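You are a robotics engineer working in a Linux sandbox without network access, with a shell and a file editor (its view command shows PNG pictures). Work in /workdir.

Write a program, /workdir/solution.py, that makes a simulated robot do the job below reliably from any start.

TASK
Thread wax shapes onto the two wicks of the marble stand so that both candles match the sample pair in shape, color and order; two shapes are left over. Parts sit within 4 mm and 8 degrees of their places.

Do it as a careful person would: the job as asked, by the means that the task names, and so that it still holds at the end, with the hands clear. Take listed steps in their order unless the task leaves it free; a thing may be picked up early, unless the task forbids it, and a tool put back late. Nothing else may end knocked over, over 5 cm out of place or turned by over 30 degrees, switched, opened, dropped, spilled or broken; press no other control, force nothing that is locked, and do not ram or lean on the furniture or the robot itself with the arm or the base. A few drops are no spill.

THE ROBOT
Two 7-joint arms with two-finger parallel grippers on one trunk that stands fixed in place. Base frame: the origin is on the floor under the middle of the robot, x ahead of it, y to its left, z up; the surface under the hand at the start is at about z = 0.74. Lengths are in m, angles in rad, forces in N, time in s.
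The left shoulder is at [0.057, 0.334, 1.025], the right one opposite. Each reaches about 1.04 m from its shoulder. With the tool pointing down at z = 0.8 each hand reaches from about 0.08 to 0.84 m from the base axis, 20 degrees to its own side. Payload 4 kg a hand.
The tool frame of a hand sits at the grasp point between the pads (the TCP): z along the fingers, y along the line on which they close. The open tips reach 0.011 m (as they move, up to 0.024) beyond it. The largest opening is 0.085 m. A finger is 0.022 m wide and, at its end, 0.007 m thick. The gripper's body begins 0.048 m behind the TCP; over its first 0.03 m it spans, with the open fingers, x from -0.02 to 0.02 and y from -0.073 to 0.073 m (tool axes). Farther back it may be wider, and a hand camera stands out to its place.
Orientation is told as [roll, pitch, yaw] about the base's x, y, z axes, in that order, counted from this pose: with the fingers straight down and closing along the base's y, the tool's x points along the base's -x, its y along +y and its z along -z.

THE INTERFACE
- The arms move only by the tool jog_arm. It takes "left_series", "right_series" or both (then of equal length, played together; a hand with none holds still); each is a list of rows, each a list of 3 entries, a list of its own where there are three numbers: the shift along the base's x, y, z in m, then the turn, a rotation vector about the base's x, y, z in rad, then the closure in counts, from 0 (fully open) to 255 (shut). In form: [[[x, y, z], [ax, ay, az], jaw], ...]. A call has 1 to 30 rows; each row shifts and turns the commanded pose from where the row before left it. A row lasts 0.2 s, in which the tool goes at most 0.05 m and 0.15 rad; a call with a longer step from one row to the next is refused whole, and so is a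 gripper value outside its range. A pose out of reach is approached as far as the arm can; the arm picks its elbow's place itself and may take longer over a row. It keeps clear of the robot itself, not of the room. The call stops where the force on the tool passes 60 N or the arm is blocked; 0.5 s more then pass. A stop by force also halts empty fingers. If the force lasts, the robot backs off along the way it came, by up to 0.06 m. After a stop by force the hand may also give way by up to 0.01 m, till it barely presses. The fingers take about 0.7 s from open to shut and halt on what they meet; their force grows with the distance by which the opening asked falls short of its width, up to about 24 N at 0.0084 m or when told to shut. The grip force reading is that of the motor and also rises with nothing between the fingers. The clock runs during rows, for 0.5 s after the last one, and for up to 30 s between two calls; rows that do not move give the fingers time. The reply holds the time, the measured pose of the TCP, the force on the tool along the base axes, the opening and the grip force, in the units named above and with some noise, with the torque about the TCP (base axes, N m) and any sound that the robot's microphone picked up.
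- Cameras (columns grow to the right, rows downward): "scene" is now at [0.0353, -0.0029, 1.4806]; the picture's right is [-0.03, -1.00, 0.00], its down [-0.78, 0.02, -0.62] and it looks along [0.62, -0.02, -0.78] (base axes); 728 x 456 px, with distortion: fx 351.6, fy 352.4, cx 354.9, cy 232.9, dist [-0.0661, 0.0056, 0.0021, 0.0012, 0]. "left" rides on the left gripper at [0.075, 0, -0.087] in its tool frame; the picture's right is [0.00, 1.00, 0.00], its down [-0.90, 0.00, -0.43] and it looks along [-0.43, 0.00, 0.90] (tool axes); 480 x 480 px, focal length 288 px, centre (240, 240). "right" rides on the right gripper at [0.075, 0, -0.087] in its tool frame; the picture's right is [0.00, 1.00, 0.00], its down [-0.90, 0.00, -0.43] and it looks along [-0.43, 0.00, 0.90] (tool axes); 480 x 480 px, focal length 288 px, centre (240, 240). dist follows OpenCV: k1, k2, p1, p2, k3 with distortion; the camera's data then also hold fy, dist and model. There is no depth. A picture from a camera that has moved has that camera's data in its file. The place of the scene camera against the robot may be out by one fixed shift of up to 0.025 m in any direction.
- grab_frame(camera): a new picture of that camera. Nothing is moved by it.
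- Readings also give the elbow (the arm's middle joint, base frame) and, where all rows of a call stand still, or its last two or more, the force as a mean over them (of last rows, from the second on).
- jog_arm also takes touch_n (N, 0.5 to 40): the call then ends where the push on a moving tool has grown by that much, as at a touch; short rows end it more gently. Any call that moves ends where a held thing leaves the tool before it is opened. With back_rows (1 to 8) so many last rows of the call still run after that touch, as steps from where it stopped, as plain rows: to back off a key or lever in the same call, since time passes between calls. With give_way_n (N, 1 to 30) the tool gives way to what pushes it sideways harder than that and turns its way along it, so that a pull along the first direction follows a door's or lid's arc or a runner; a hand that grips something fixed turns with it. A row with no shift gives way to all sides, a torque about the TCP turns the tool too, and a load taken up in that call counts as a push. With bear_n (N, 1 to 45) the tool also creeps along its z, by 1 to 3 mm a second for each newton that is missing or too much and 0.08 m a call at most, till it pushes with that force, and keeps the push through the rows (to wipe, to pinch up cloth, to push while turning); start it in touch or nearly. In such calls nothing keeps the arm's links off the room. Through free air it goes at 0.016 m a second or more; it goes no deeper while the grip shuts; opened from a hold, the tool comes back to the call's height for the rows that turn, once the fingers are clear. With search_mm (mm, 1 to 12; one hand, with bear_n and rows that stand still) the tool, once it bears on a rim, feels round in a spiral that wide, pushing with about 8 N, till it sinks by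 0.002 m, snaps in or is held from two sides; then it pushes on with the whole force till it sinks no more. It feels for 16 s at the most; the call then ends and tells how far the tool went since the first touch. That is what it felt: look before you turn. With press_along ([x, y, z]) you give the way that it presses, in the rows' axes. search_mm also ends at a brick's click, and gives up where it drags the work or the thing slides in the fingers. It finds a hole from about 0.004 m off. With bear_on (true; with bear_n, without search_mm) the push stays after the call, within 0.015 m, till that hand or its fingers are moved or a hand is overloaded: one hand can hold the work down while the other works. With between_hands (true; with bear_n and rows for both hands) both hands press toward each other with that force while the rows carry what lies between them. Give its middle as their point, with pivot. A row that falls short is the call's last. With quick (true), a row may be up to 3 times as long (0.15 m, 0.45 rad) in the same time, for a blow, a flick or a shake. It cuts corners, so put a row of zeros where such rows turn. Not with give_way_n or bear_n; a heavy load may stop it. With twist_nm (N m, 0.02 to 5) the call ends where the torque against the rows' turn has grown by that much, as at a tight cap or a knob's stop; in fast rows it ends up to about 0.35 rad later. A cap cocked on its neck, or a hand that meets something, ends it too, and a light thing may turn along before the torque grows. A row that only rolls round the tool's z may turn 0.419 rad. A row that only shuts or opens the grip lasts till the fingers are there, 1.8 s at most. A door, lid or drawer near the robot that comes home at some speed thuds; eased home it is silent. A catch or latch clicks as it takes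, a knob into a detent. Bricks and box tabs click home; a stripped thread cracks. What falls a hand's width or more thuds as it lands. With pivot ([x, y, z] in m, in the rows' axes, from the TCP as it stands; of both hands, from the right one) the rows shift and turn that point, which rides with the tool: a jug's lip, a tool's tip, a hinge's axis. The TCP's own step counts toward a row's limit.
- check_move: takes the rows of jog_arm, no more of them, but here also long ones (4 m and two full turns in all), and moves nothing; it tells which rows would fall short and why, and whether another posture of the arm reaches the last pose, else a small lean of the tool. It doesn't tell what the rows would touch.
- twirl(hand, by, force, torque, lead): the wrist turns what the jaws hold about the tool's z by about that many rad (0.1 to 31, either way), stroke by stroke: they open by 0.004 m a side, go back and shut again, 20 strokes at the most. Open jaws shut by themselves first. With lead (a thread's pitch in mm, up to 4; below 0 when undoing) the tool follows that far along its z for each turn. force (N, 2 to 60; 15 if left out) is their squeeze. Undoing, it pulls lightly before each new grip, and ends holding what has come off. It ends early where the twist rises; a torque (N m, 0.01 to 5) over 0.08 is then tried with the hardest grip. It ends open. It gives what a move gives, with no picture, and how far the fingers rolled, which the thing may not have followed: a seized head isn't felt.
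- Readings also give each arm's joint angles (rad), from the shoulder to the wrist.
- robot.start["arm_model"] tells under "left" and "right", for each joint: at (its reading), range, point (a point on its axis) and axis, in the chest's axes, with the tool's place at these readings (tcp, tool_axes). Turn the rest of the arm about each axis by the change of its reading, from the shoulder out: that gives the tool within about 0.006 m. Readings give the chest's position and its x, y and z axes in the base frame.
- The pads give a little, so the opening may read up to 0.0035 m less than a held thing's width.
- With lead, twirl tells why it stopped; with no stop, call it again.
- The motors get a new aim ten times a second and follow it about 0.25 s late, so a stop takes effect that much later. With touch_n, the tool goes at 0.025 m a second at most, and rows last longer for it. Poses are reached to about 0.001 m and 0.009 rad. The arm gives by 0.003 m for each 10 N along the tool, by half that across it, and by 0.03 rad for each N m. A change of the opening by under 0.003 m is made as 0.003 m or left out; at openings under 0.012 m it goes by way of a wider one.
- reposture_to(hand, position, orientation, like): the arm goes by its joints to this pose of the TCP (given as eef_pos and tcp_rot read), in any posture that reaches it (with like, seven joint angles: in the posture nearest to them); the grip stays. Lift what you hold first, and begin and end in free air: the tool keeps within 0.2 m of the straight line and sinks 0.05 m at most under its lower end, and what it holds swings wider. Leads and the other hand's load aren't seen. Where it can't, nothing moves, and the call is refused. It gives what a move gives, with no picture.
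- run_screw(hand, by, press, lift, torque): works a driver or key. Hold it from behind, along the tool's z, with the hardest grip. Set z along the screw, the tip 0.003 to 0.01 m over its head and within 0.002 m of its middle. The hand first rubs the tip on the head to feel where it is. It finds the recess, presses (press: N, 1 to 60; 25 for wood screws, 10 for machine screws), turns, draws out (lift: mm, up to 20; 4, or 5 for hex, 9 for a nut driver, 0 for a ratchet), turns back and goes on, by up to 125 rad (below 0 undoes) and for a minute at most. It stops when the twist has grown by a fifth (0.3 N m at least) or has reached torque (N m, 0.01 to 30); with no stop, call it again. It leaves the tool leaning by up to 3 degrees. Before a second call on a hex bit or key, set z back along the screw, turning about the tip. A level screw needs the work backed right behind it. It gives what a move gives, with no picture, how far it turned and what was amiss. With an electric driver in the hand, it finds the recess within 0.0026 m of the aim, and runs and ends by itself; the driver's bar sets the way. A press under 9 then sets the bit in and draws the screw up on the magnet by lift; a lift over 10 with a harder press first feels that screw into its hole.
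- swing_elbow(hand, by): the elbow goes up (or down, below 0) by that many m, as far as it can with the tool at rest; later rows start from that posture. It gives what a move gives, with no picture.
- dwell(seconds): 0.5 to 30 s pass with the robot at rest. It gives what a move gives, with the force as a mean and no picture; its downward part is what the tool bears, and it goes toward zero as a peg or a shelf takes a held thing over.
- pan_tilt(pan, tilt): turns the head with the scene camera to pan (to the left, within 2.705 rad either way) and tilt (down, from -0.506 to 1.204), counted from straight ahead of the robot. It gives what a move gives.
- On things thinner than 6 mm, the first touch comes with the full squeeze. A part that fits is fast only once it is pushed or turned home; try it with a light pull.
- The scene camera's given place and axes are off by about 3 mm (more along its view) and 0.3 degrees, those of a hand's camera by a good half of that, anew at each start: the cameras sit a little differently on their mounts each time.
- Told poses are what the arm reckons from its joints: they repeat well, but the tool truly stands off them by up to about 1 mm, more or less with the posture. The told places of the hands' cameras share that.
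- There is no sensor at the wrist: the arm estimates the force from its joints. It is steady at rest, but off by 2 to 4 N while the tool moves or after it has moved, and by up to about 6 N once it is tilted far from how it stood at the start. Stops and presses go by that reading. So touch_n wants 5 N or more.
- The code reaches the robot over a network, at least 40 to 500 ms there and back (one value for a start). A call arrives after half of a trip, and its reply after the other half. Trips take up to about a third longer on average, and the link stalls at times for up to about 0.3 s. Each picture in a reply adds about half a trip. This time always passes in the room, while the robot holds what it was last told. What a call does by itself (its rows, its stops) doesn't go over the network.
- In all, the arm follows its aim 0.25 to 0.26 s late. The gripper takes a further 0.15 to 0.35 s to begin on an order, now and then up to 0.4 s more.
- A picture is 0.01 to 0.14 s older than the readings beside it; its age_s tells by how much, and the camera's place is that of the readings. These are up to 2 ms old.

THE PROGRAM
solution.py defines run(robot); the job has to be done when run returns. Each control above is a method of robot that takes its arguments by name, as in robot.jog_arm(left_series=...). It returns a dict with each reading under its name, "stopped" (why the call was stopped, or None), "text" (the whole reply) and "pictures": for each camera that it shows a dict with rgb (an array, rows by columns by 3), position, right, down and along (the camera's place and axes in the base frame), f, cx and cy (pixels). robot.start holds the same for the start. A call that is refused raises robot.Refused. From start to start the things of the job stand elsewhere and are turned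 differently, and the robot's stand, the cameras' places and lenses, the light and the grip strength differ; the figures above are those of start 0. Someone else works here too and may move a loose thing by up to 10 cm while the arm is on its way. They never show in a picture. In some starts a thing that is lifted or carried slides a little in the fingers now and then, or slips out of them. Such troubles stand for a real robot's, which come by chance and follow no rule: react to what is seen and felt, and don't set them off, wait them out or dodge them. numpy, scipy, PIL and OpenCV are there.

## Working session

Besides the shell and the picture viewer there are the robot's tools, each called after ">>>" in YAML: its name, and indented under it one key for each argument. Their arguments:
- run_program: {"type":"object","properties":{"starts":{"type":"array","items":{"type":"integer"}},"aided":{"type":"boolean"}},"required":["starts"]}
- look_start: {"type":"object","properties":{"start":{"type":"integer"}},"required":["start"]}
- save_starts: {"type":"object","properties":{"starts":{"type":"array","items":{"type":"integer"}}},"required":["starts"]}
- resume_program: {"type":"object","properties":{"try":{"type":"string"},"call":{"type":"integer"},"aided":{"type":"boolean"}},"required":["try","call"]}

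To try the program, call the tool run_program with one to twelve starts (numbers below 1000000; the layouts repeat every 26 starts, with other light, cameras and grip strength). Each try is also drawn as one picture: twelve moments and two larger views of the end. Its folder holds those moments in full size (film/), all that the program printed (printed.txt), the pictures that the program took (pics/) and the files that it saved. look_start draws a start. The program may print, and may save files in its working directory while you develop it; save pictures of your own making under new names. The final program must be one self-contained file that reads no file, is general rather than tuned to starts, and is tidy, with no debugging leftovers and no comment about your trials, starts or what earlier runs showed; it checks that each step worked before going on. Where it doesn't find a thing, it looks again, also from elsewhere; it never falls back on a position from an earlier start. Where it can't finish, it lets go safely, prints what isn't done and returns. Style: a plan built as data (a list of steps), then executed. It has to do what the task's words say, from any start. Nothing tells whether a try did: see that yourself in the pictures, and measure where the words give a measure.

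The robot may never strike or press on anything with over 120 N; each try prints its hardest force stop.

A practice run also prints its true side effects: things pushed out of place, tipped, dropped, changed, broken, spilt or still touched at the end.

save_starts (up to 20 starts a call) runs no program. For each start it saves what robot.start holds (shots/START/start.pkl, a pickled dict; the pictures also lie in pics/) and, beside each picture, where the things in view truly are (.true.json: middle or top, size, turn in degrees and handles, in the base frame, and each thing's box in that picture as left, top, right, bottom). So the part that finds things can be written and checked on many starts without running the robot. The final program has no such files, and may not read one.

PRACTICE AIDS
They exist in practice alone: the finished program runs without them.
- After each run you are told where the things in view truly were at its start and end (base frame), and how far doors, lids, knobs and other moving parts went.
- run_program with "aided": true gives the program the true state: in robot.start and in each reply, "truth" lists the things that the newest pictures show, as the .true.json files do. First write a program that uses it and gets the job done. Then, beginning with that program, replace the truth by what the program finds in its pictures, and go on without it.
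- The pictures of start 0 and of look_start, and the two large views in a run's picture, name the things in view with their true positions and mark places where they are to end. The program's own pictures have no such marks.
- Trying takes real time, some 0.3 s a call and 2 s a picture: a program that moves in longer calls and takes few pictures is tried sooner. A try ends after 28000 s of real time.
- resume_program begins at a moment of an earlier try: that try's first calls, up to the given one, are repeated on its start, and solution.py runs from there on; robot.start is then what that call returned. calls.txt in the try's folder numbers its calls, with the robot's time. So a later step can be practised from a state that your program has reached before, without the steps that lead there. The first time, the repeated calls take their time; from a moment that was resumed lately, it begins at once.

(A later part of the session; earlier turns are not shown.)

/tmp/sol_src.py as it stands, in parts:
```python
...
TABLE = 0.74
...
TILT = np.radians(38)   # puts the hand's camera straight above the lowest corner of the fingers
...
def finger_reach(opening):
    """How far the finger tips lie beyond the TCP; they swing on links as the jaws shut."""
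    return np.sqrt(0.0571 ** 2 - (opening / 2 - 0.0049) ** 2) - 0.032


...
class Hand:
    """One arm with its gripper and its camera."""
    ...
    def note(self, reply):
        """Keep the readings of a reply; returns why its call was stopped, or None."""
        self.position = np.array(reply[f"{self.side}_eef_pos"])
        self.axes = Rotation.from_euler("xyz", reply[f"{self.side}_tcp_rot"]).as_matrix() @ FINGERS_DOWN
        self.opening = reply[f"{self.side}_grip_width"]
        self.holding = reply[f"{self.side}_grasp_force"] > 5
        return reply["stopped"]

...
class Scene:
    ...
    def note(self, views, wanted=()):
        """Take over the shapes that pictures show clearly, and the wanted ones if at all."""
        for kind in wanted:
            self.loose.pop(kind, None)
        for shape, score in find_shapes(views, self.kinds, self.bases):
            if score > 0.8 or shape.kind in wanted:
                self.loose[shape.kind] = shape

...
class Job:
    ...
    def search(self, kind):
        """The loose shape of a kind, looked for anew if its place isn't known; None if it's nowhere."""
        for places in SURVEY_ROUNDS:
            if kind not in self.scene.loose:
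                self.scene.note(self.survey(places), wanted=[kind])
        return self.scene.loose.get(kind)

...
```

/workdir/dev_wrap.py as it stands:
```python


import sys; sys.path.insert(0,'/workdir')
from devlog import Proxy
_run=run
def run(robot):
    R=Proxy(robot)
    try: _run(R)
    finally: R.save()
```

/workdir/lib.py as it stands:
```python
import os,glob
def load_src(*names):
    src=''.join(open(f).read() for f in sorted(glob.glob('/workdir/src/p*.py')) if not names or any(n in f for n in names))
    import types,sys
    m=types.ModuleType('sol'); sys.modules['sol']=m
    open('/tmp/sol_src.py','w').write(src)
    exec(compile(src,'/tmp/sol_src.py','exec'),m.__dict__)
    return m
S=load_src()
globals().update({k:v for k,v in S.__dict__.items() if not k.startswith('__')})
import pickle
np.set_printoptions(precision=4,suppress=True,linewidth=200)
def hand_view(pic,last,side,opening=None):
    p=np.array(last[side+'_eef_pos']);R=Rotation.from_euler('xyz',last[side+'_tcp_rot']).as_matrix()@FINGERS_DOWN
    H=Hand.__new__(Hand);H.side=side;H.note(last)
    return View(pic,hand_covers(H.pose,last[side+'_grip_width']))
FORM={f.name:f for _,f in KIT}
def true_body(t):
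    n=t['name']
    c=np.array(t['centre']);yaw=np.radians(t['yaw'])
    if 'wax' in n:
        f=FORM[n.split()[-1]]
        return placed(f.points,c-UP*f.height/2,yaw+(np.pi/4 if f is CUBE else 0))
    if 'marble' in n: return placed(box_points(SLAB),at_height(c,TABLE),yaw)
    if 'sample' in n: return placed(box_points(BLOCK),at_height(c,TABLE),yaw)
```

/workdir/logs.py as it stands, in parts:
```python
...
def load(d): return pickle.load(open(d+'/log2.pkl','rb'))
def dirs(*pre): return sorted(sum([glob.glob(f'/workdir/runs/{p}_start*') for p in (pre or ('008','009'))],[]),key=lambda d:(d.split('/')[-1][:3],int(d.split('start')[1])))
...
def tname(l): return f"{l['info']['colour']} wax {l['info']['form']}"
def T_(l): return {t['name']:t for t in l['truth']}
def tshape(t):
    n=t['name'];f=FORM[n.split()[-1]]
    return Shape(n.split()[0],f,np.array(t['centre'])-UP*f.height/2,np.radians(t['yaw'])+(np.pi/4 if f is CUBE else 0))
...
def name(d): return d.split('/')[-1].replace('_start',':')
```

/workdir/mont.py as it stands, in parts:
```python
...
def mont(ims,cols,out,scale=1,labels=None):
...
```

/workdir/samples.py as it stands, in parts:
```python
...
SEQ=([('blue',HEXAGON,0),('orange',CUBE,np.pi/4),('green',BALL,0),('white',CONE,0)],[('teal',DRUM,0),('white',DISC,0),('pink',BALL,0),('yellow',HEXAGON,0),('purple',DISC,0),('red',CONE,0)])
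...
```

>>> run_program:
  starts: [100,101,102,103]

```text
start 100: the program ran to its end; ended at 727 s after 351 calls; force stops 0; side effects: none; picture: runs/014_start100/film.png
truly, at the start (base frame, m): marble candle stand middle [0.639, 0.063, 0.819], turned 177.0 degrees; teal wax drum middle [0.759, -0.092, 0.75], turned 105.0 degrees; white wax disc middle [0.496, 0.122, 0.747], turned 154.0 degrees; pink wax ball middle [0.661, -0.363, 0.756], turned 20.0 degrees; yellow wax hexagon middle [0.742, -0.333, 0.748], turned -132.0 degrees; purple wax disc middle [0.475, -0.244, 0.747], turned 122.0 degrees; red wax cone middle [0.627, -0.042, 0.755], turned -42.0 degrees; blue wax hexagon middle [0.462, 0.007, 0.748], turned -178.0 degrees; orange wax cube middle [0.684, 0.177, 0.753], turned -41.0 degrees; green wax ball middle [0.695, -0.043, 0.756], turned 89.0 degrees; white wax cone middle [0.685, 0.287, 0.755], turned 51.0 degrees; yellow wax ball middle [0.616, -0.238, 0.756], turned -64.0 degrees; red wax drum middle [0.521, 0.223, 0.75], turned -29.0 degrees; pillar mold leaflet middle [0.911, -0.24, 0.873], turned 90.0 degrees
truly, at the end (base frame, m): marble candle stand middle [0.639, 0.063, 0.819], turned 177.0 degrees; teal wax drum middle [0.684, 0.061, 0.772], turned 145.0 degrees; white wax disc middle [0.684, 0.061, 0.788], turned 132.0 degrees; pink wax ball middle [0.683, 0.061, 0.811], turned 50.0 degrees; yellow wax hexagon middle [0.684, 0.061, 0.835], turned -123.0 degrees; purple wax disc middle [0.684, 0.061, 0.849], turned 151.0 degrees; red wax cone middle [0.683, 0.062, 0.871], turned -43.0 degrees; blue wax hexagon middle [0.594, 0.066, 0.77], turned 177.0 degrees; orange wax cube middle [0.593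, 0.066, 0.791], turned -93.0 degrees; green wax ball middle [0.594, 0.065, 0.82], turned 110.0 degrees; white wax cone middle [0.593, 0.066, 0.851], turned 21.0 degrees; carousel leaflet middle [0.84, 0.521, 0.873], turned 180.0 degrees; fall candle middle [0.857, -0.64, 0.824], turned -85.0 degrees; yellow wax ball middle [0.616, -0.238, 0.756], turned -64.0 degrees
Both candles match the sample pair.

start 101: the program ran to its end; ended at 651 s after 363 calls; force stops 0; side effects: none; picture: runs/014_start101/film.png
truly, at the start (base frame, m): marble candle stand middle [0.573, 0.13, 0.819], turned 88.0 degrees; teal wax drum middle [0.729, -0.15, 0.75], turned 105.0 degrees; white wax disc middle [0.696, 0.121, 0.747], turned -48.0 degrees; pink wax ball middle [0.612, -0.249, 0.756], turned 47.0 degrees; yellow wax hexagon middle [0.482, -0.077, 0.748], turned -42.0 degrees; purple wax disc middle [0.484, -0.254, 0.747], turned 115.0 degrees; red wax cone middle [0.689, -0.353, 0.755], turned 67.0 degrees; blue wax hexagon middle [0.758, 0.028, 0.748], turned 104.0 degrees; orange wax cube middle [0.665, 0.307, 0.753], turned -55.0 degrees; green wax ball middle [0.773, 0.392, 0.756], turned -100.0 degrees; white wax cone middle [0.673, 0.029, 0.755], turned 139.0 degrees; yellow wax ball middle [0.616, -0.138, 0.756], turned -64.0 degrees; red wax drum middle [0.521, 0.323, 0.75], turned -29.0 degrees; pillar mold leaflet middle [0.911, -0.14, 0.873], turned 90.0 degrees
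truly, at the end (base frame, m): marble candle stand middle [0.573, 0.13, 0.819], turned 88.0 degrees; teal wax drum middle [0.572, 0.085, 0.772], turned 136.0 degrees; white wax disc middle [0.573, 0.085, 0.788], turned -58.0 degrees; pink wax ball middle [0.571, 0.084, 0.811], turned 76.0 degrees; yellow wax hexagon middle [0.571, 0.085, 0.835], turned 29.0 degrees; purple wax disc middle [0.573, 0.086, 0.849], turned 136.0 degrees; red wax cone middle [0.573, 0.085, 0.871], turned 107.0 degrees; blue wax hexagon middle [0.575, 0.175, 0.77], turned 106.0 degrees; orange wax cube middle [0.575, 0.174, 0.791], turned -92.0 degrees; green wax ball middle [0.575, 0.175, 0.82], turned -110.0 degrees; white wax cone middle [0.574, 0.174, 0.851], turned 141.0 degrees; fall candle middle [0.857, -0.54, 0.824], turned -85.0 degrees; carousel leaflet middle [0.84, 0.621, 0.873], turned 180.0 degrees; red wax drum middle [0.521, 0.323, 0.75], turned -29.0 degrees
Both candles match the sample pair.

start 102: the program ran to its end; ended at 806 s after 380 calls; force stops 0; side effects: none; picture: runs/014_start102/film.png
truly, at the start (base frame, m): marble candle stand middle [0.682, -0.027, 0.819], turned 82.0 degrees; teal wax drum middle [0.569, -0.136, 0.75], turned -17.0 degrees; white wax disc middle [0.655, 0.15, 0.747], turned 54.0 degrees; pink wax ball middle [0.54, -0.341, 0.756], turned -89.0 degrees; yellow wax hexagon middle [0.765, -0.318, 0.748], turned 78.0 degrees; purple wax disc middle [0.533, -0.217, 0.747], turned -151.0 degrees; red wax cone middle [0.497, 0.005, 0.755], turned 132.0 degrees; blue wax hexagon middle [0.659, 0.289, 0.748], turned -46.0 degrees; orange wax cube middle [0.84, 0.073, 0.753], turned -84.0 degrees; green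 wax ball middle [0.838, 0.221, 0.756], turned -177.0 degrees; white wax cone middle [0.582, 0.036, 0.755], turned -125.0 degrees; red wax drum middle [0.571, 0.223, 0.75], turned -29.0 degrees; yellow wax ball middle [0.666, -0.238, 0.756], turned -64.0 degrees
truly, at the end (base frame, m): marble candle stand middle [0.682, -0.027, 0.819], turned 82.0 degrees; teal wax drum middle [0.677, -0.072, 0.772], turned -15.0 degrees; white wax disc middle [0.676, -0.071, 0.788], turned 45.0 degrees; pink wax ball middle [0.675, -0.071, 0.811], turned -30.0 degrees; yellow wax hexagon middle [0.676, -0.07, 0.835], turned 142.0 degrees; purple wax disc middle [0.676, -0.071, 0.849], turned 179.0 degrees; red wax cone middle [0.676, -0.071, 0.871], turned 113.0 degrees; blue wax hexagon middle [0.687, 0.018, 0.77], turned -38.0 degrees; orange wax cube middle [0.688, 0.018, 0.791], turned -98.0 degrees; green wax ball middle [0.689, 0.018, 0.82], turned 160.0 degrees; white wax cone middle [0.689, 0.019, 0.851], turned -134.0 degrees; carousel leaflet middle [0.89, 0.521, 0.873], turned 180.0 degrees; fall candle middle [0.907, -0.64, 0.824], turned -85.0 degrees; yellow wax ball middle [0.666, -0.238, 0.756], turned -64.0 degrees
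Both candles match the sample pair.

start 103: the program ran to its end; ended at 699 s after 393 calls; force stops 0; side effects: none; picture: runs/014_start103/film.png
truly, at the start (base frame, m): marble candle stand middle [0.667, 0.002, 0.819], turned 158.0 degrees; teal wax drum middle [0.468, -0.297, 0.75], turned 175.0 degrees; white wax disc middle [0.793, 0.123, 0.747], turned 166.0 degrees; pink wax ball middle [0.708, -0.373, 0.756], turned 123.0 degrees; yellow wax hexagon middle [0.622, -0.326, 0.748], turned 169.0 degrees; purple wax disc middle [0.506, -0.215, 0.747], turned 156.0 degrees; red wax cone middle [0.68, -0.13, 0.755], turned -128.0 degrees; blue wax hexagon middle [0.505, 0.05, 0.748], turned -113.0 degrees; orange wax cube middle [0.641, 0.199, 0.753], turned 147.0 degrees; green wax ball middle [0.661, 0.303, 0.756], turned -6.0 degrees; white wax cone middle [0.493, -0.142, 0.755], turned -166.0 degrees; red wax drum middle [0.521, 0.223, 0.75], turned -29.0 degrees; yellow wax ball middle [0.616, -0.238, 0.756], turned -64.0 degrees
truly, at the end (base frame, m): marble candle stand middle [0.667, 0.002, 0.819], turned 158.0 degrees; teal wax drum middle [0.708, -0.015, 0.772], turned 156.0 degrees; white wax disc middle [0.708, -0.014, 0.788], turned -173.0 degrees; pink wax ball middle [0.709, -0.015, 0.811], turned 163.0 degrees; yellow wax hexagon middle [0.709, -0.015, 0.835], turned 158.0 degrees; purple wax disc middle [0.708, -0.015, 0.849], turned 177.0 degrees; red wax cone middle [0.709, -0.015, 0.871], turned -118.0 degrees; blue wax hexagon middle [0.625, 0.018, 0.77], turned -142.0 degrees; orange wax cube middle [0.626, 0.019, 0.791], turned 68.0 degrees; green wax ball middle [0.625, 0.019, 0.82], turned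 -38.0 degrees; white wax cone middle [0.626, 0.018, 0.851], turned -147.0 degrees; carousel leaflet middle [0.84, 0.521, 0.873], turned 180.0 degrees; fall candle middle [0.857, -0.64, 0.824], turned -85.0 degrees; yellow wax ball middle [0.616, -0.238, 0.756], turned -64.0 degrees
yellow hexagon on the tall wick: trying again (the fingers didn't get it)
Both candles match the sample pair.
```

```bash
cd /workdir && ls runs/014_start101 && ls runs/014_start101/pics | head -80 | tr '\n' ' ' && sed -n 60,135p runs/014_start101/calls.txt | cut -c1-170
```

```text
calls.txt
film
film.png
pics
printed.txt
solution.py
000_left.json 000_left.png 000_right.json 000_right.png 000_scene.json 000_scene.png 008_left.json 008_left.png 011_left.json 011_left.png 016_right.json 016_right.png 019_right.json 019_right.png 022_right.json 022_right.png 024_right.json 024_right.png 029_left.json 029_left.png 032_left.json 032_left.png 035_left.json 035_left.png 040_right.json 040_right.png 043_right.json 043_right.png 050_left.json 050_left.png 055_left.json 055_left.png 060_left.json 060_left.png 066_left.json 066_left.png 069_left.json 069_left.png 076_left.json 076_left.png 083_left.json 083_left.png 090_right.json 090_right.png 094_right.json 094_right.png 102_right.json 102_right.png 108_right.json 108_right.png 111_right.json 111_right.png 114_right.json 114_right.png 123_right.json 123_right.png 129_left.json 129_left.png 133_left.json 133_left.png 138_left.json 138_left.png 144_left.json 144_left.png 146_left.json 146_left.png 149_left.json 149_left.png 156_left.json 156_left.png 162_right.json 162_right.png 166_right.json 166_right.png 171_right.json 171_right.png 177_right.json 177_right.png 179_right.json 179_right.png 60 137.2 s jog_arm
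61 138.9 s jog_arm
62 141.3 s jog_arm
63 143.4 s jog_arm
64 143.5 s grab_frame
65 145.8 s jog_arm
66 152.4 s reposture_to
67 152.5 s check_move
68 156.9 s jog_arm
69 157.0 s grab_frame
70 158.4 s check_move
71 159.8 s jog_arm
72 162.0 s jog_arm
73 162.0 s grab_frame
74 164.0 s jog_arm
75 165.2 s jog_arm
76 166.3 s jog_arm
77 167.5 s jog_arm
78 169.9 s jog_arm
79 172.1 s jog_arm
80 172.2 s grab_frame
81 174.2 s jog_arm
82 177.0 s jog_arm
83 179.4 s jog_arm
84 182.2 s jog_arm
85 182.3 s grab_frame
86 184.8 s jog_arm
87 184.8 s grab_frame
88 187.2 s jog_arm
89 188.3 s jog_arm
90 188.4 s grab_frame
91 190.1 s jog_arm
92 191.3 s jog_arm
93 192.4 s jog_arm
94 198.2 s jog_arm
95 199.8 s jog_arm
96 201.7 s jog_arm
97 203.9 s jog_arm
98 204.0 s grab_frame
99 206.2 s jog_arm
100 209.8 s reposture_to
101 209.8 s check_move
102 213.0 s jog_arm
103 213.1 s grab_frame
104 215.2 s check_move
105 216.6 s jog_arm
106 218.7 s jog_arm
107 218.9 s grab_frame
108 222.2 s jog_arm
109 224.8 s jog_arm
110 226.8 s jog_arm
111 226.9 s grab_frame
112 230.1 s jog_arm
113 231.7 s jog_arm
114 234.1 s jog_arm
115 236.3 s jog_arm
116 236.4 s grab_frame
117 238.9 s jog_arm
118 239.0 s grab_frame
119 241.4 s jog_arm
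120 242.7 s jog_arm
121 242.8 s grab_frame
122 244.4 s jog_arm
123 249.6 s jog_arm
124 251.2 s jog_arm
125 253.1 s jog_arm
126 255.3 s jog_arm
127 255.4 s grab_frame
128 257.7 s jog_arm
129 261.7 s reposture_to
130 261.8 s check_move
131 268.2 s jog_arm
132 268.3 s grab_frame
133 269.8 s check_move
134 271.2 s jog_arm
135 273.4 s jog_arm
```

```bash
cd /workdir && cp solution.py clean_v1.py && cat src/p*.py dev_wrap.py > solution.py && cat mont.py
```

```text
import sys,cv2,numpy as np
def mont(ims,cols,out,scale=1,labels=None):
    ims=[cv2.imread(i) if isinstance(i,str) else i for i in ims]
    ims=[cv2.resize(i,None,fx=scale,fy=scale,interpolation=cv2.INTER_CUBIC if scale>1 else cv2.INTER_AREA) if scale!=1 else i.copy() for i in ims]
    h=max(i.shape[0] for i in ims);w=max(i.shape[1] for i in ims)
    rows=(len(ims)+cols-1)//cols
    g=np.zeros((rows*h,cols*w,3),np.uint8)
    for k,i in enumerate(ims):
        if i.ndim==2: i=np.dstack([i]*3)
        if labels: 
            i=np.ascontiguousarray(i)
            cv2.putText(i,str(labels[k]),(3,14),0,.45,(0,0,0),3);cv2.putText(i,str(labels[k]),(3,14),0,.45,(255,255,255),1)
        g[k//cols*h:k//cols*h+i.shape[0],k%cols*w:k%cols*w+i.shape[1]]=i
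    cv2.imwrite(out,g)
if __name__=='__main__':
    f=sys.argv[4:]
    mont(f,int(sys.argv[2]),sys.argv[1],float(sys.argv[3]),[x.split('/')[-1] for x in f])
```

```bash
cd /workdir/runs/014_start101/pics && python /workdir/mont.py /workdir/v/a.png 4 0.8 050_left.png 055_left.png 060_left.png 066_left.png 069_left.png 076_left.png 083_left.png 129_left.png 144_left.png 146_left.png 149_left.png 156_left.png
```

```text
(no output)
```

View /workdir/v/a.png

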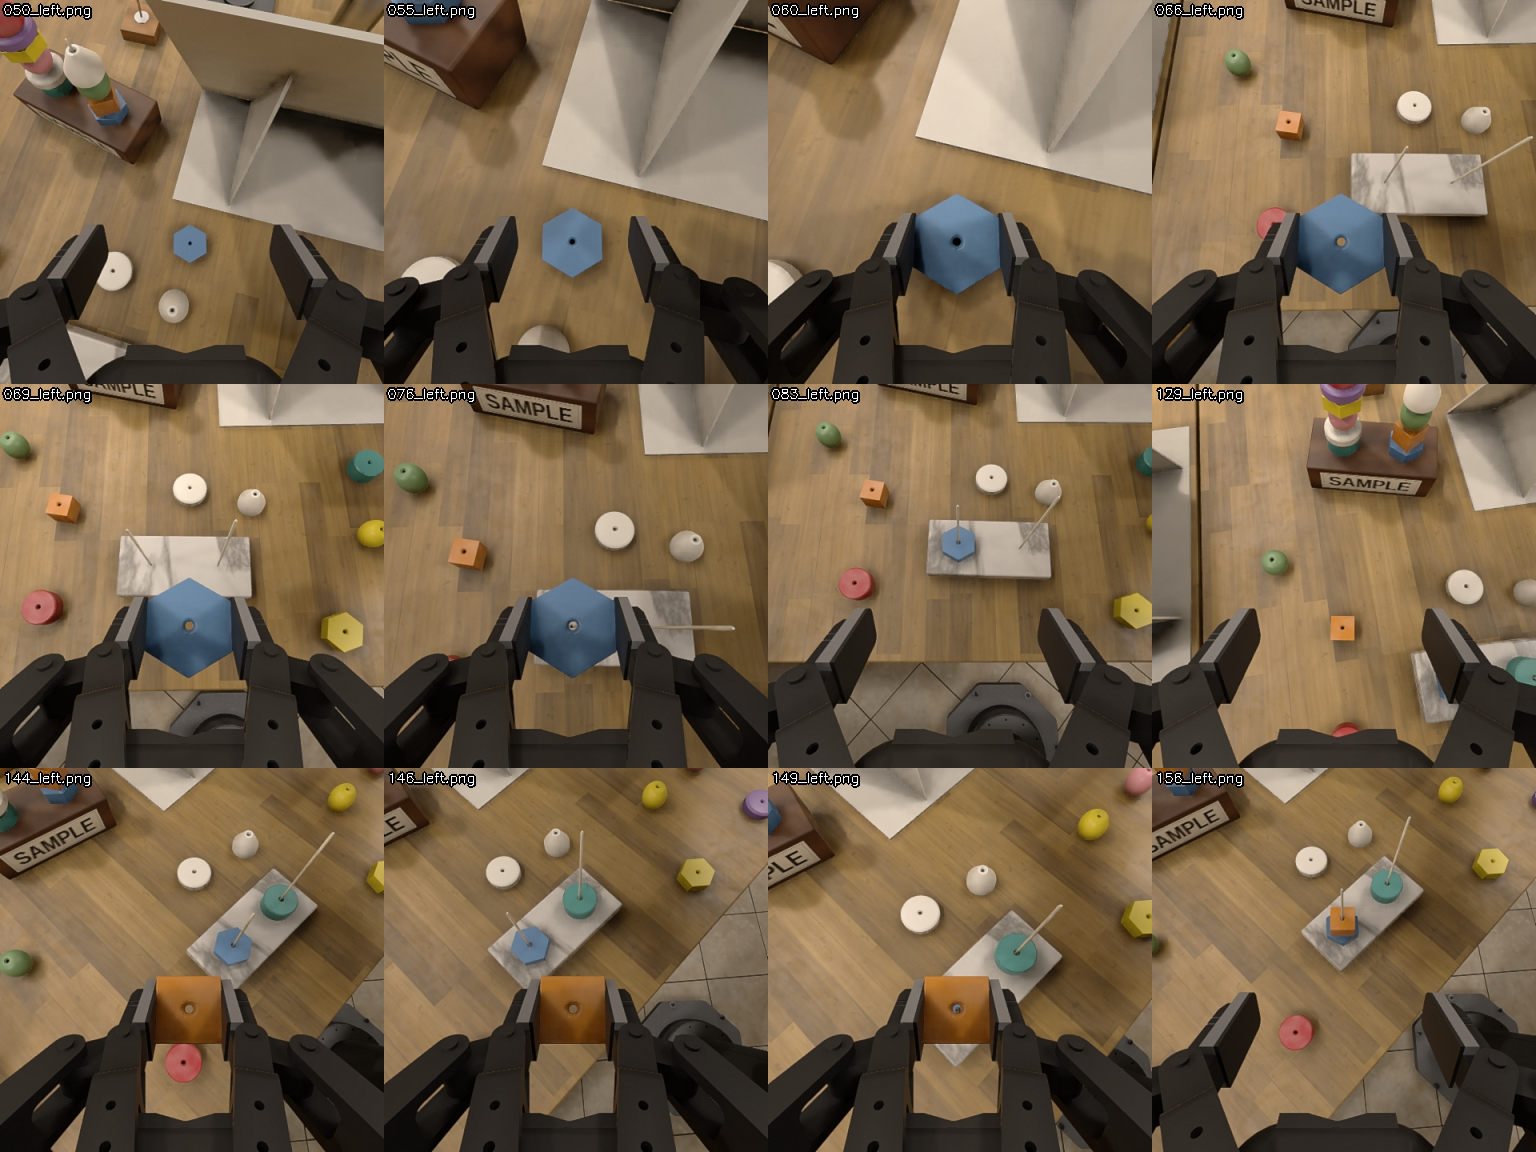

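>>> run_program:
  starts: [101]
  aided: true

```text
start 101: the program ran to its end; ended at 673 s after 375 calls; force stops 0; side effects: none; picture: runs/015_start101/film.png
truly, at the start (base frame, m): marble candle stand middle [0.573, 0.13, 0.819], turned 88.0 degrees; teal wax drum middle [0.729, -0.15, 0.75], turned 105.0 degrees; white wax disc middle [0.696, 0.121, 0.747], turned -48.0 degrees; pink wax ball middle [0.612, -0.249, 0.756], turned 47.0 degrees; yellow wax hexagon middle [0.482, -0.077, 0.748], turned -42.0 degrees; purple wax disc middle [0.484, -0.254, 0.747], turned 115.0 degrees; red wax cone middle [0.689, -0.353, 0.755], turned 67.0 degrees; blue wax hexagon middle [0.758, 0.028, 0.748], turned 104.0 degrees; orange wax cube middle [0.665, 0.307, 0.753], turned -55.0 degrees; green wax ball middle [0.773, 0.392, 0.756], turned -100.0 degrees; white wax cone middle [0.673, 0.029, 0.755], turned 139.0 degrees; yellow wax ball middle [0.616, -0.138, 0.756], turned -64.0 degrees; red wax drum middle [0.521, 0.323, 0.75], turned -29.0 degrees; pillar mold leaflet middle [0.911, -0.14, 0.873], turned 90.0 degrees
truly, at the end (base frame, m): marble candle stand middle [0.573, 0.13, 0.819], turned 88.0 degrees; teal wax drum middle [0.572, 0.084, 0.772], turned 136.0 degrees; white wax disc middle [0.572, 0.085, 0.788], turned -59.0 degrees; pink wax ball middle [0.572, 0.085, 0.811], turned 75.0 degrees; yellow wax hexagon middle [0.572, 0.085, 0.835], turned 29.0 degrees; purple wax disc middle [0.571, 0.085, 0.849], turned 153.0 degrees; red wax cone middle [0.572, 0.085, 0.871], turned 107.0 degrees; blue wax hexagon middle [0.576, 0.175, 0.77], turned 89.0 degrees; orange wax cube middle [0.575, 0.174, 0.791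], turned -92.0 degrees; green wax ball middle [0.574, 0.174, 0.82], turned -111.0 degrees; white wax cone middle [0.575, 0.175, 0.851], turned 140.0 degrees; fall candle middle [0.857, -0.54, 0.824], turned -85.0 degrees; carousel leaflet middle [0.84, 0.621, 0.873], turned 180.0 degrees; red wax drum middle [0.521, 0.323, 0.75], turned -29.0 degrees
purple disc on the tall wick: trying again (the fingers didn't get it)
Both candles match the sample pair.
```

```bash
cd /workdir && cat > crop_seq.py <<'E'
import sys,glob,json,cv2,numpy as np
from mont import mont
d=sys.argv[1];p=np.array(eval(sys.argv[2]));a,b=int(sys.argv[3]),int(sys.argv[4]);R=float(sys.argv[5]) if len(sys.argv)>5 else .05
ims=[];lab=[]
for f in sorted(glob.glob(f'/workdir/runs/{d}/pics/*.json')):
    n=int(f.split('/')[-1][:3])
    if not a<=n<=b or 'true' in f or 'scene' in f: continue
    c=json.load(open(f));im=cv2.imread(f[:-4]+'png')
    A=np.array([c['right'],c['down'],c['along']]);g=np.linspace(R,-R,220)
    X=np.stack([*np.meshgrid(g,g,indexing='ij'),np.zeros((220,220))],-1)+p
    L=(X-c['position'])@A.T;uv=(L[...,:2]/L[...,2:]*c['f']+[c['cx']-.5,c['cy']-.5]).astype('f4')
    if not(0<uv[110,110,0]<480 and 0<uv[110,110,1]<400): continue
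    ims.append(cv2.remap(im,uv,None,cv2.INTER_CUBIC));lab.append(f.split('/')[-1][:-5])
mont(ims,7,'/workdir/v/a.png',1,lab)
E
python crop_seq.py 014_start101 "(.575,.175,.778)" 80 420
```

```text
(no output)
```

View /workdir/v/a.png

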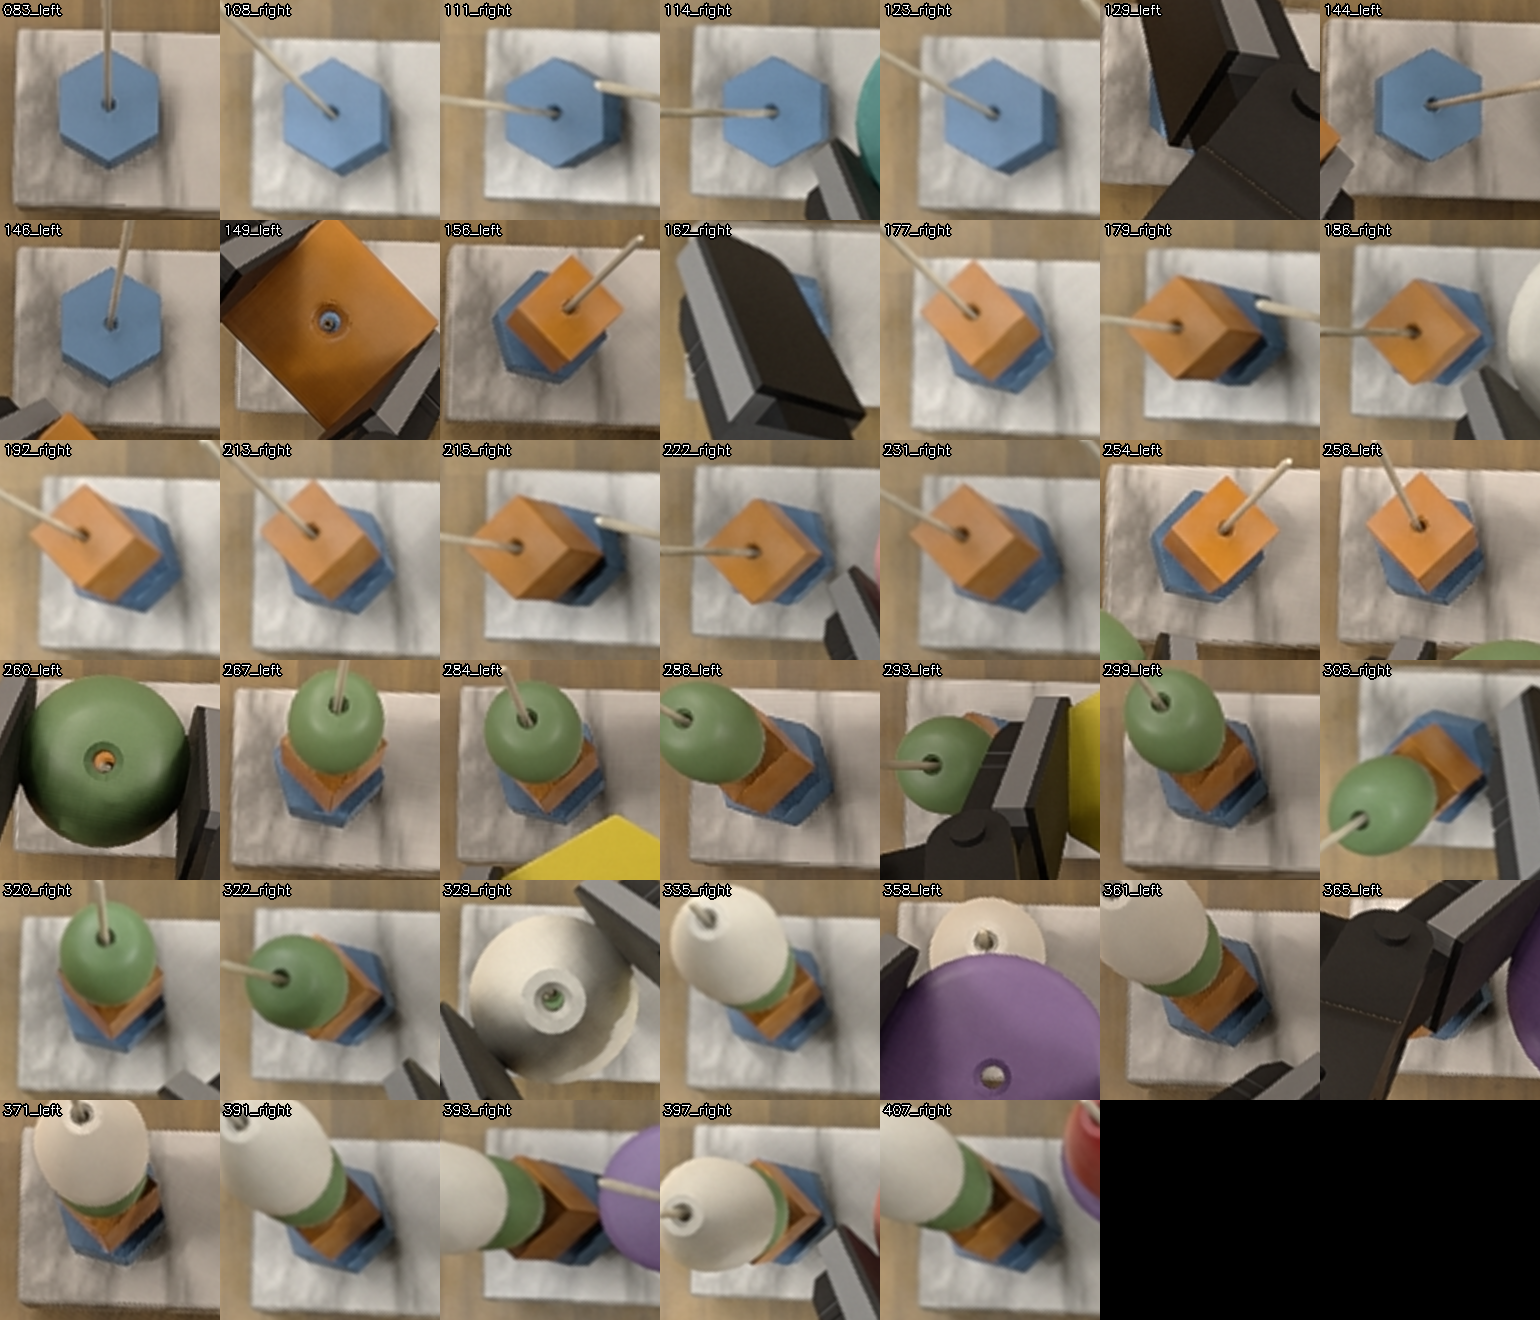

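```bash
cd /workdir && cat logs.py && cat > t_rel.py <<'E'
from samples import *
import re
def val(t,k):
    m=re.search(k+r': (\[.*?\]|[-\d.]+)',t);return np.array(eval(m.group(1)))
for d in dirs(*sys.argv[1:]):
    log,calls=load(d);T={};print(name(d))
    for i,l in enumerate(log):
        T.update(T_(l))
        if l['stack'][1]=='line_up' and i+1<len(log) and log[i+1]['stack'][1]=='inspect':
            m=log[i+1];T2={**T,**T_(m)};side=l['cam'];inf=l['info']
            cs=[c for c in calls if l['n']<c[0]<m['n'] and c[1]=='jog_arm']
            down=[c for c in cs if 'touch_n' in c[4]][-1];op=[c for c in cs if 'move_jaws' in c[2]][0]
            seat=TABLE+.022+sum(q[1].height for q in SEQ[inf['wick']][:inf['count'][inf['wick']]])
            H=Hand.__new__(Hand);H.side=side;H.note(l['last']);s=tshape(T[tname(l)]);rel=H.position[2]-s.position[2]
            z=val(down[3],side+'_eef_pos')[2];z2=val(op[3],side+'_eef_pos')[2];w=H.opening
            corner=lambda z,w:z-finger_reach(w)*np.cos(TILT)-.011*np.sin(TILT)-seat
            ch={n.split()[0]:round(T2[n]['yaw']-T[n]['yaw']) for n in T if 'wax' in n and n!=tname(l) and abs(T2[n]['yaw']-T[n]['yaw'])>.5}
            print('  %-18s touch %d foot %.1f/%.1f corner %.1f/%.1f fz %.1f/%.1f tilt %d own %d'%(tname(l),'stopped' in down[3].lower(),(z-rel-seat)*1e3,(z2-rel-seat)*1e3,corner(z,w)*1e3,corner(z2,w)*1e3,val(down[3],side+'_force')[2],val(op[3],side+'_force')[2],T[tname(l)]['tilt'],T2[tname(l)]['yaw']-T[tname(l)]['yaw']),ch or '')
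E
OMP_NUM_THREADS=1 python t_rel.py 013 015
```

```text
from lib import *
from functools import lru_cache
@lru_cache(2)
def load(d): return pickle.load(open(d+'/log2.pkl','rb'))
def dirs(*pre): return sorted(sum([glob.glob(f'/workdir/runs/{p}_start*') for p in (pre or ('008','009'))],[]),key=lambda d:(d.split('/')[-1][:3],int(d.split('start')[1])))
def view(l): return View(l['pic']) if l['cam']=='scene' else hand_view(l['pic'],l['last'],l['cam'])
def tname(l): return f"{l['info']['colour']} wax {l['info']['form']}"
def T_(l): return {t['name']:t for t in l['truth']}
def tshape(t):
    n=t['name'];f=FORM[n.split()[-1]]
    return Shape(n.split()[0],f,np.array(t['centre'])-UP*f.height/2,np.radians(t['yaw'])+(np.pi/4 if f is CUBE else 0))
def crop(v,uv,r,s=1):
    M=np.array([[s,0,-(uv[0]-r)*s+(s-1)/2],[0,s,-(uv[1]-r)*s+(s-1)/2]],float)
    return cv2.warpAffine(np.ascontiguousarray(v.rgb[...,::-1]).astype(np.uint8),M,(int(2*r*s),int(2*r*s)),flags=cv2.INTER_CUBIC)
def name(d): return d.split('/')[-1].replace('_start',':')
013:19
  blue wax hexagon   touch 0 foot 0.1/-0.2 corner 2.4/2.1 fz 2.0/0.5 tilt 0 own 0 
  teal wax drum      touch 0 foot 20.7/20.7 corner 23.4/23.4 fz 0.9/1.2 tilt 0 own 1 
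  orange wax cube    touch 0 foot 2.7/1.9 corner 2.4/1.6 fz 1.4/1.8 tilt 0 own 0 
  white wax disc     touch 0 foot 1.0/1.0 corner 4.8/4.8 fz 0.8/0.9 tilt 1 own 1 
  pink wax ball      touch 0 foot 1.8/1.6 corner 3.3/3.1 fz 1.1/1.0 tilt 1 own -1 
  green wax ball     touch 1 foot 45.0/47.3 corner 46.1/48.4 fz -3.8/-0.8 tilt 5 own 1 
  yellow wax hexagon touch 0 foot -0.5/-0.5 corner 2.9/2.9 fz -0.5/-1.1 tilt 0 own 2 
  white wax cone     touch 0 foot 0.0/0.0 corner 2.3/2.3 fz -1.0/-1.1 tilt 0 own 0 
  purple wax disc    touch 0 foot 1.6/1.8 corner 3.7/3.9 fz 0.7/0.5 tilt 0 own -1 
  red wax cone       touch 0 foot 0.6/0.6 corner 2.0/2.0 fz -0.9/-0.4 tilt 1 own 0 
013:21
  blue wax hexagon   touch 0 foot 2.0/2.0 corner 3.9/3.9 fz 2.6/2.8 tilt 0 own 0 
  teal wax drum      touch 0 foot 20.4/19.8 corner 23.6/23.0 fz 3.8/2.0 tilt 0 own -4 
  orange wax cube    touch 0 foot 3.0/2.9 corner 3.1/3.0 fz 4.7/4.3 tilt 0 own -2 
  white wax disc     touch 0 foot 0.5/-0.3 corner 3.4/2.6 fz 3.7/2.8 tilt 0 own 0 
  pink wax ball      touch 1 foot 75.7/77.0 corner 76.5/77.8 fz 0.5/2.1 tilt 6 own -4 
  green wax ball     touch 0 foot 0.4/0.2 corner 2.3/2.1 fz 1.3/1.3 tilt 1 own 0 
  yellow wax hexagon touch 0 foot 0.6/0.6 corner 2.3/2.3 fz 3.9/3.6 tilt 0 own 1 
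  white wax cone     touch 0 foot 1.9/1.9 corner 2.6/2.6 fz 1.7/1.8 tilt 0 own 1 
  purple wax disc    touch 0 foot -0.2/-0.2 corner 3.9/3.9 fz 2.4/2.3 tilt 1 own 0 
  red wax cone       touch 0 foot 0.5/0.5 corner 1.7/1.7 fz 2.8/3.0 tilt 1 own 0 
013:52
  blue wax hexagon   touch 0 foot 0.6/0.7 corner 3.2/3.3 fz -0.2/0.0 tilt 0 own 0 
  teal wax drum      touch 0 foot 20.8/21.8 corner 22.8/23.8 fz 0.5/-0.2 tilt 0 own -1 
  orange wax cube    touch 0 foot 1.8/1.8 corner 2.3/2.3 fz 1.0/1.0 tilt 0 own -1 
  white wax disc     touch 0 foot 0.1/0.1 corner 3.3/3.3 fz 1.2/1.5 tilt 0 own 0 
  pink wax ball      touch 0 foot 1.9/1.8 corner 3.2/3.1 fz 0.4/-0.2 tilt 0 own 1 
  green wax ball     touch 0 foot 25.1/25.4 corner 25.7/26.0 fz 1.5/2.0 tilt 1 own 3 
  yellow wax hexagon touch 0 foot 0.8/0.8 corner 2.1/2.1 fz -0.4/-0.1 tilt 1 own 0 
  white wax cone     touch 0 foot 1.0/1.1 corner 2.2/2.3 fz -0.4/-0.4 tilt 1 own 1 
  purple wax disc    touch 0 foot -0.3/-1.4 corner 5.2/4.1 fz 2.4/0.4 tilt 1 own 0 
  red wax cone       touch 0 foot 0.1/0.0 corner 1.9/1.8 fz 1.1/0.6 tilt 0 own 0 
013:59
  blue wax hexagon   touch 0 foot 2.1/2.8 corner 4.3/5.0 fz 0.6/-0.2 tilt 0 own -1 
  teal wax drum      touch 0 foot 20.1/21.0 corner 21.3/22.2 fz 0.4/0.8 tilt 0 own 1 
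  orange wax cube    touch 0 foot 56.3/56.3 corner 57.5/57.5 fz -0.4/-0.2 tilt 0 own -2 
  white wax disc     touch 0 foot 0.0/-0.1 corner 3.0/2.9 fz 0.5/0.4 tilt 0 own 0 
  pink wax ball      touch 0 foot 1.2/1.2 corner 2.1/2.1 fz 0.6/1.0 tilt 1 own 0 
  green wax ball     touch 0 foot 2.1/3.2 corner 2.2/3.3 fz 0.0/0.2 tilt 0 own 0 
  yellow wax hexagon touch 0 foot 1.9/1.8 corner 3.4/3.3 fz 0.8/0.8 tilt 0 own 0 
  white wax cone     touch 0 foot 1.0/0.7 corner 2.1/1.8 fz -2.0/-2.1 tilt 0 own 0 
  purple wax disc    touch 0 foot -0.3/0.2 corner 3.1/3.6 fz -0.2/0.0 tilt 0 own 0 
  red wax cone       touch 0 foot 0.7/1.9 corner 1.8/3.0 fz -0.8/-1.1 tilt 1 own 0 {'white': -1}
015:101
  blue wax hexagon   touch 0 foot 1.0/1.0 corner 2.0/2.0 fz 2.3/2.6 tilt 0 own 0 
  teal wax drum      touch 0 foot 19.6/19.7 corner 22.0/22.1 fz 0.3/0.5 tilt 0 own 1 
  orange wax cube    touch 0 foot 1.3/1.3 corner 2.0/2.0 fz 3.2/3.1 tilt 0 own 0 
  white wax disc     touch 0 foot 1.7/1.7 corner 4.7/4.7 fz 0.2/0.5 tilt 0 own -1 
  pink wax ball      touch 0 foot 1.7/1.9 corner 2.7/2.9 fz -0.1/-0.2 tilt 1 own 0 
  green wax ball     touch 0 foot 1.1/2.1 corner 2.3/3.3 fz 3.0/2.8 tilt 0 own -1 
  yellow wax hexagon touch 0 foot 1.2/1.2 corner 3.6/3.6 fz 1.0/1.2 tilt 0 own 0 
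  white wax cone     touch 0 foot 0.8/0.7 corner 2.2/2.1 fz -0.8/-0.5 tilt 0 own 1 
  purple wax disc    touch 0 foot 0.6/0.8 corner 4.7/4.9 fz 2.7/2.8 tilt 0 own 1 
  red wax cone       touch 0 foot 2.7/2.7 corner 3.7/3.7 fz 1.2/1.7 tilt 0 own 0 {'pink': -1}
```

```bash
cd /workdir && sed -n 131,166p runs/014_start101/calls.txt | tr '\n' ';'; head -3 runs/014_start101/calls.txt
cat > solution.py <<'E'
def run(robot):
    r=robot.start
    print({k:r[k] for k in r if k.startswith('left_') and 'joint' not in k}, r['stopped'])
    t=robot.grab_frame(camera='left')
    for x in t.get('truth',[]):
        if 'blue' in x['name'] or 'orange' in x['name']: print(x['name'],x['centre'],x['yaw'],x['tilt'])
E
```

```text
131 268.2 s jog_arm;132 268.3 s grab_frame;133 269.8 s check_move;134 271.2 s jog_arm;135 273.4 s jog_arm;136 273.4 s grab_frame;137 275.5 s jog_arm;138 276.7 s jog_arm;139 279.3 s jog_arm;140 281.0 s jog_arm;141 281.1 s grab_frame;142 283.0 s jog_arm;143 284.8 s jog_arm;144 286.6 s jog_arm;145 289.7 s jog_arm;146 289.7 s grab_frame;147 292.2 s jog_arm;148 292.3 s grab_frame;149 294.7 s jog_arm;150 295.9 s jog_arm;151 297.1 s jog_arm;152 298.2 s jog_arm;153 299.4 s jog_arm;154 299.4 s grab_frame;155 301.1 s jog_arm;156 306.8 s jog_arm;157 308.4 s jog_arm;158 310.4 s jog_arm;159 312.5 s jog_arm;160 312.6 s grab_frame;161 313.3 s check_move;162 316.9 s jog_arm;163 316.9 s grab_frame;164 318.4 s check_move;165 319.7 s jog_arm;166 321.9 s jog_arm;1 1.0 s jog_arm
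2 7.5 s reposture_to
3 8.9 s jog_arm
```

```bash
cd /workdir && cat > solution.py <<'E'
def run(robot):
    def show(tag,r):
        print(tag,r['left_eef_pos'],r['left_tcp_rot'],r['left_force'],r['left_grip_width'],r['stopped'])
        t=robot.grab_frame(camera='left')
        for x in t.get('truth',[]):
            if 'blue' in x['name'] or 'orange' in x['name']: print('   ',x['name'],x['centre'],x['yaw'],x['tilt'])
    show('after descent',robot.start)
    show('opened',robot.jog_arm(left_series=[[[0,0,0],[0,0,0],111]]*3))
    show('risen',robot.jog_arm(left_series=[[[0,0,0.023],[0,0,0],111]]*7))
E
```

```text
(no output)
```

>>> resume_program:
  try: "014_start101"
  call: 156
  aided: true

```text
start 101: the program ran to its end; ended at 311 s after 5 calls; force stops 0; side effects: sc white disc is still touched; picture: runs/016_start101/film.png
truly, at the start (base frame, m): marble candle stand middle [0.573, 0.13, 0.819], turned 88.0 degrees; teal wax drum middle [0.729, -0.15, 0.75], turned 105.0 degrees; white wax disc middle [0.696, 0.121, 0.747], turned -48.0 degrees; pink wax ball middle [0.612, -0.249, 0.756], turned 47.0 degrees; yellow wax hexagon middle [0.482, -0.077, 0.748], turned -42.0 degrees; purple wax disc middle [0.484, -0.254, 0.747], turned 115.0 degrees; red wax cone middle [0.689, -0.353, 0.755], turned 67.0 degrees; blue wax hexagon middle [0.758, 0.028, 0.748], turned 104.0 degrees; orange wax cube middle [0.665, 0.307, 0.753], turned -55.0 degrees; green wax ball middle [0.773, 0.392, 0.756], turned -100.0 degrees; white wax cone middle [0.673, 0.029, 0.755], turned 139.0 degrees; yellow wax ball middle [0.616, -0.138, 0.756], turned -64.0 degrees; red wax drum middle [0.521, 0.323, 0.75], turned -29.0 degrees; pillar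 mold leaflet middle [0.911, -0.14, 0.873], turned 90.0 degrees
truly, at the end (base frame, m): marble candle stand middle [0.573, 0.13, 0.819], turned 88.0 degrees; teal wax drum middle [0.572, 0.085, 0.772], turned 136.0 degrees; white wax disc middle [0.573, 0.085, 0.788], turned -58.0 degrees; pink wax ball middle [0.612, -0.249, 0.756], turned 47.0 degrees; yellow wax hexagon middle [0.482, -0.077, 0.748], turned -42.0 degrees; purple wax disc middle [0.484, -0.254, 0.747], turned 115.0 degrees; red wax cone middle [0.689, -0.353, 0.755], turned 67.0 degrees; blue wax hexagon middle [0.575, 0.175, 0.77], turned 106.0 degrees; orange wax cube middle [0.575, 0.174, 0.791], turned -92.0 degrees; green wax ball middle [0.773, 0.392, 0.756], turned -100.0 degrees; white wax cone middle [0.673, 0.029, 0.755], turned 139.0 degrees; yellow wax ball middle [0.616, -0.138, 0.756], turned -64.0 degrees; red wax drum middle [0.521, 0.323, 0.75], turned -29.0 degrees; sample candle pair middle [0.917, 0.223, 0.834], turned -104.0 degrees; pillar mold leaflet middle [0.911, -0.14, 0.873], turned 90.0 degrees
after descent [0.6202, 0.5, 1.1097] [-0.004, 0.66, 3.138] [0.1, -1.4, 2.6] 0.0851 None
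    blue wax hexagon [0.575, 0.175, 0.77] 106.0 0
    orange wax cube [0.575, 0.174, 0.791] -92.0 0
opened [0.6202, 0.5, 1.1098] [-0.004, 0.66, 3.138] [0.0, -1.4, 2.6] 0.0484 None
    blue wax hexagon [0.575, 0.175, 0.77] 106.0 0
    orange wax cube [0.575, 0.174, 0.791] -92.0 0
risen [0.6201, 0.5003, 1.2708] [-0.003, 0.656, 3.138] [-1.3, -0.6, 1.4] 0.0484 None
    blue wax hexagon [0.575, 0.175, 0.77] 106.0 0
    orange wax cube [0.575, 0.174, 0.791] -92.0 0
```

>>> resume_program:
  try: "014_start101"
  call: 123
  aided: true

```text
start 101: the program ran to its end; ended at 253 s after 5 calls; force stops 0; side effects: none; picture: runs/017_start101/film.png
truly, at the start (base frame, m): marble candle stand middle [0.573, 0.13, 0.819], turned 88.0 degrees; teal wax drum middle [0.729, -0.15, 0.75], turned 105.0 degrees; white wax disc middle [0.696, 0.121, 0.747], turned -48.0 degrees; pink wax ball middle [0.612, -0.249, 0.756], turned 47.0 degrees; yellow wax hexagon middle [0.482, -0.077, 0.748], turned -42.0 degrees; purple wax disc middle [0.484, -0.254, 0.747], turned 115.0 degrees; red wax cone middle [0.689, -0.353, 0.755], turned 67.0 degrees; blue wax hexagon middle [0.758, 0.028, 0.748], turned 104.0 degrees; orange wax cube middle [0.665, 0.307, 0.753], turned -55.0 degrees; green wax ball middle [0.773, 0.392, 0.756], turned -100.0 degrees; white wax cone middle [0.673, 0.029, 0.755], turned 139.0 degrees; yellow wax ball middle [0.616, -0.138, 0.756], turned -64.0 degrees; red wax drum middle [0.521, 0.323, 0.75], turned -29.0 degrees; pillar mold leaflet middle [0.911, -0.14, 0.873], turned 90.0 degrees
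truly, at the end (base frame, m): marble candle stand middle [0.573, 0.13, 0.819], turned 88.0 degrees; teal wax drum middle [0.572, 0.085, 0.772], turned 136.0 degrees; white wax disc middle [0.696, 0.121, 0.747], turned -48.0 degrees; pink wax ball middle [0.612, -0.249, 0.756], turned 47.0 degrees; yellow wax hexagon middle [0.482, -0.077, 0.748], turned -42.0 degrees; purple wax disc middle [0.484, -0.254, 0.747], turned 115.0 degrees; red wax cone middle [0.689, -0.353, 0.755], turned 67.0 degrees; blue wax hexagon middle [0.575, 0.175, 0.77], turned 106.0 degrees; orange wax cube middle [0.575, 0.174, 0.791], turned -91.0 degrees; white wax cone middle [0.673, 0.029, 0.755], turned 139.0 degrees; red wax drum middle [0.521, 0.323, 0.75], turned -29.0 degrees; fall candle middle [0.857, -0.54, 0.824], turned -85.0 degrees; yellow wax ball middle [0.616, -0.138, 0.756], turned -64.0 degrees; sample candle pair middle [0.917, 0.223, 0.834], turned -104.0 degrees
after descent [0.5713, 0.1784, 0.8045] [0.0, 0.665, 2.332] [-1.7, -1.2, 3.2] 0.0319 None
    blue wax hexagon [0.575, 0.175, 0.77] 106.0 0
    orange wax cube [0.575, 0.174, 0.791] -91.0 1
opened [0.5713, 0.1784, 0.8045] [0.0, 0.665, 2.33] [-1.6, -1.2, 3.5] 0.0484 None
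    blue wax hexagon [0.575, 0.175, 0.77] 106.0 0
    orange wax cube [0.575, 0.174, 0.791] -91.0 0
risen [0.5711, 0.179, 0.9657] [-0.002, 0.665, 2.332] [-0.1, 0.8, 0.4] 0.0484 None
    blue wax hexagon [0.575, 0.175, 0.77] 106.0 0
    orange wax cube [0.575, 0.174, 0.791] -91.0 0
```

```bash
cd /workdir && cat > solution.py <<'E'
def run(robot):
    def show(tag,r):
        print(tag,r['left_eef_pos'],r['left_force'],r['left_grip_width'],r['stopped'],end=' ')
        t=robot.grab_frame(camera='left')
        print([(x['name'][:4],x['centre'],x['yaw'],x['tilt']) for x in t.get('truth',[]) if 'blue' in x['name'] or 'orange' in x['name']])
        return r['left_eef_pos'][2]
    jaw=round(255*(1-(0.03196-0.005)/0.085))
    z=show('over',robot.start)
    n=int((z-0.8125)/0.005)+1
    z=show('down',robot.jog_arm(left_series=[[[0,0,(0.8125-z)/n],[0,0,0],jaw]]*n,touch_n=8))
    for i in range(11):
        z=show('down',robot.jog_arm(left_series=[[[0,0,-0.001],[0,0,0],jaw]]))
E
```

```text
(no output)
```

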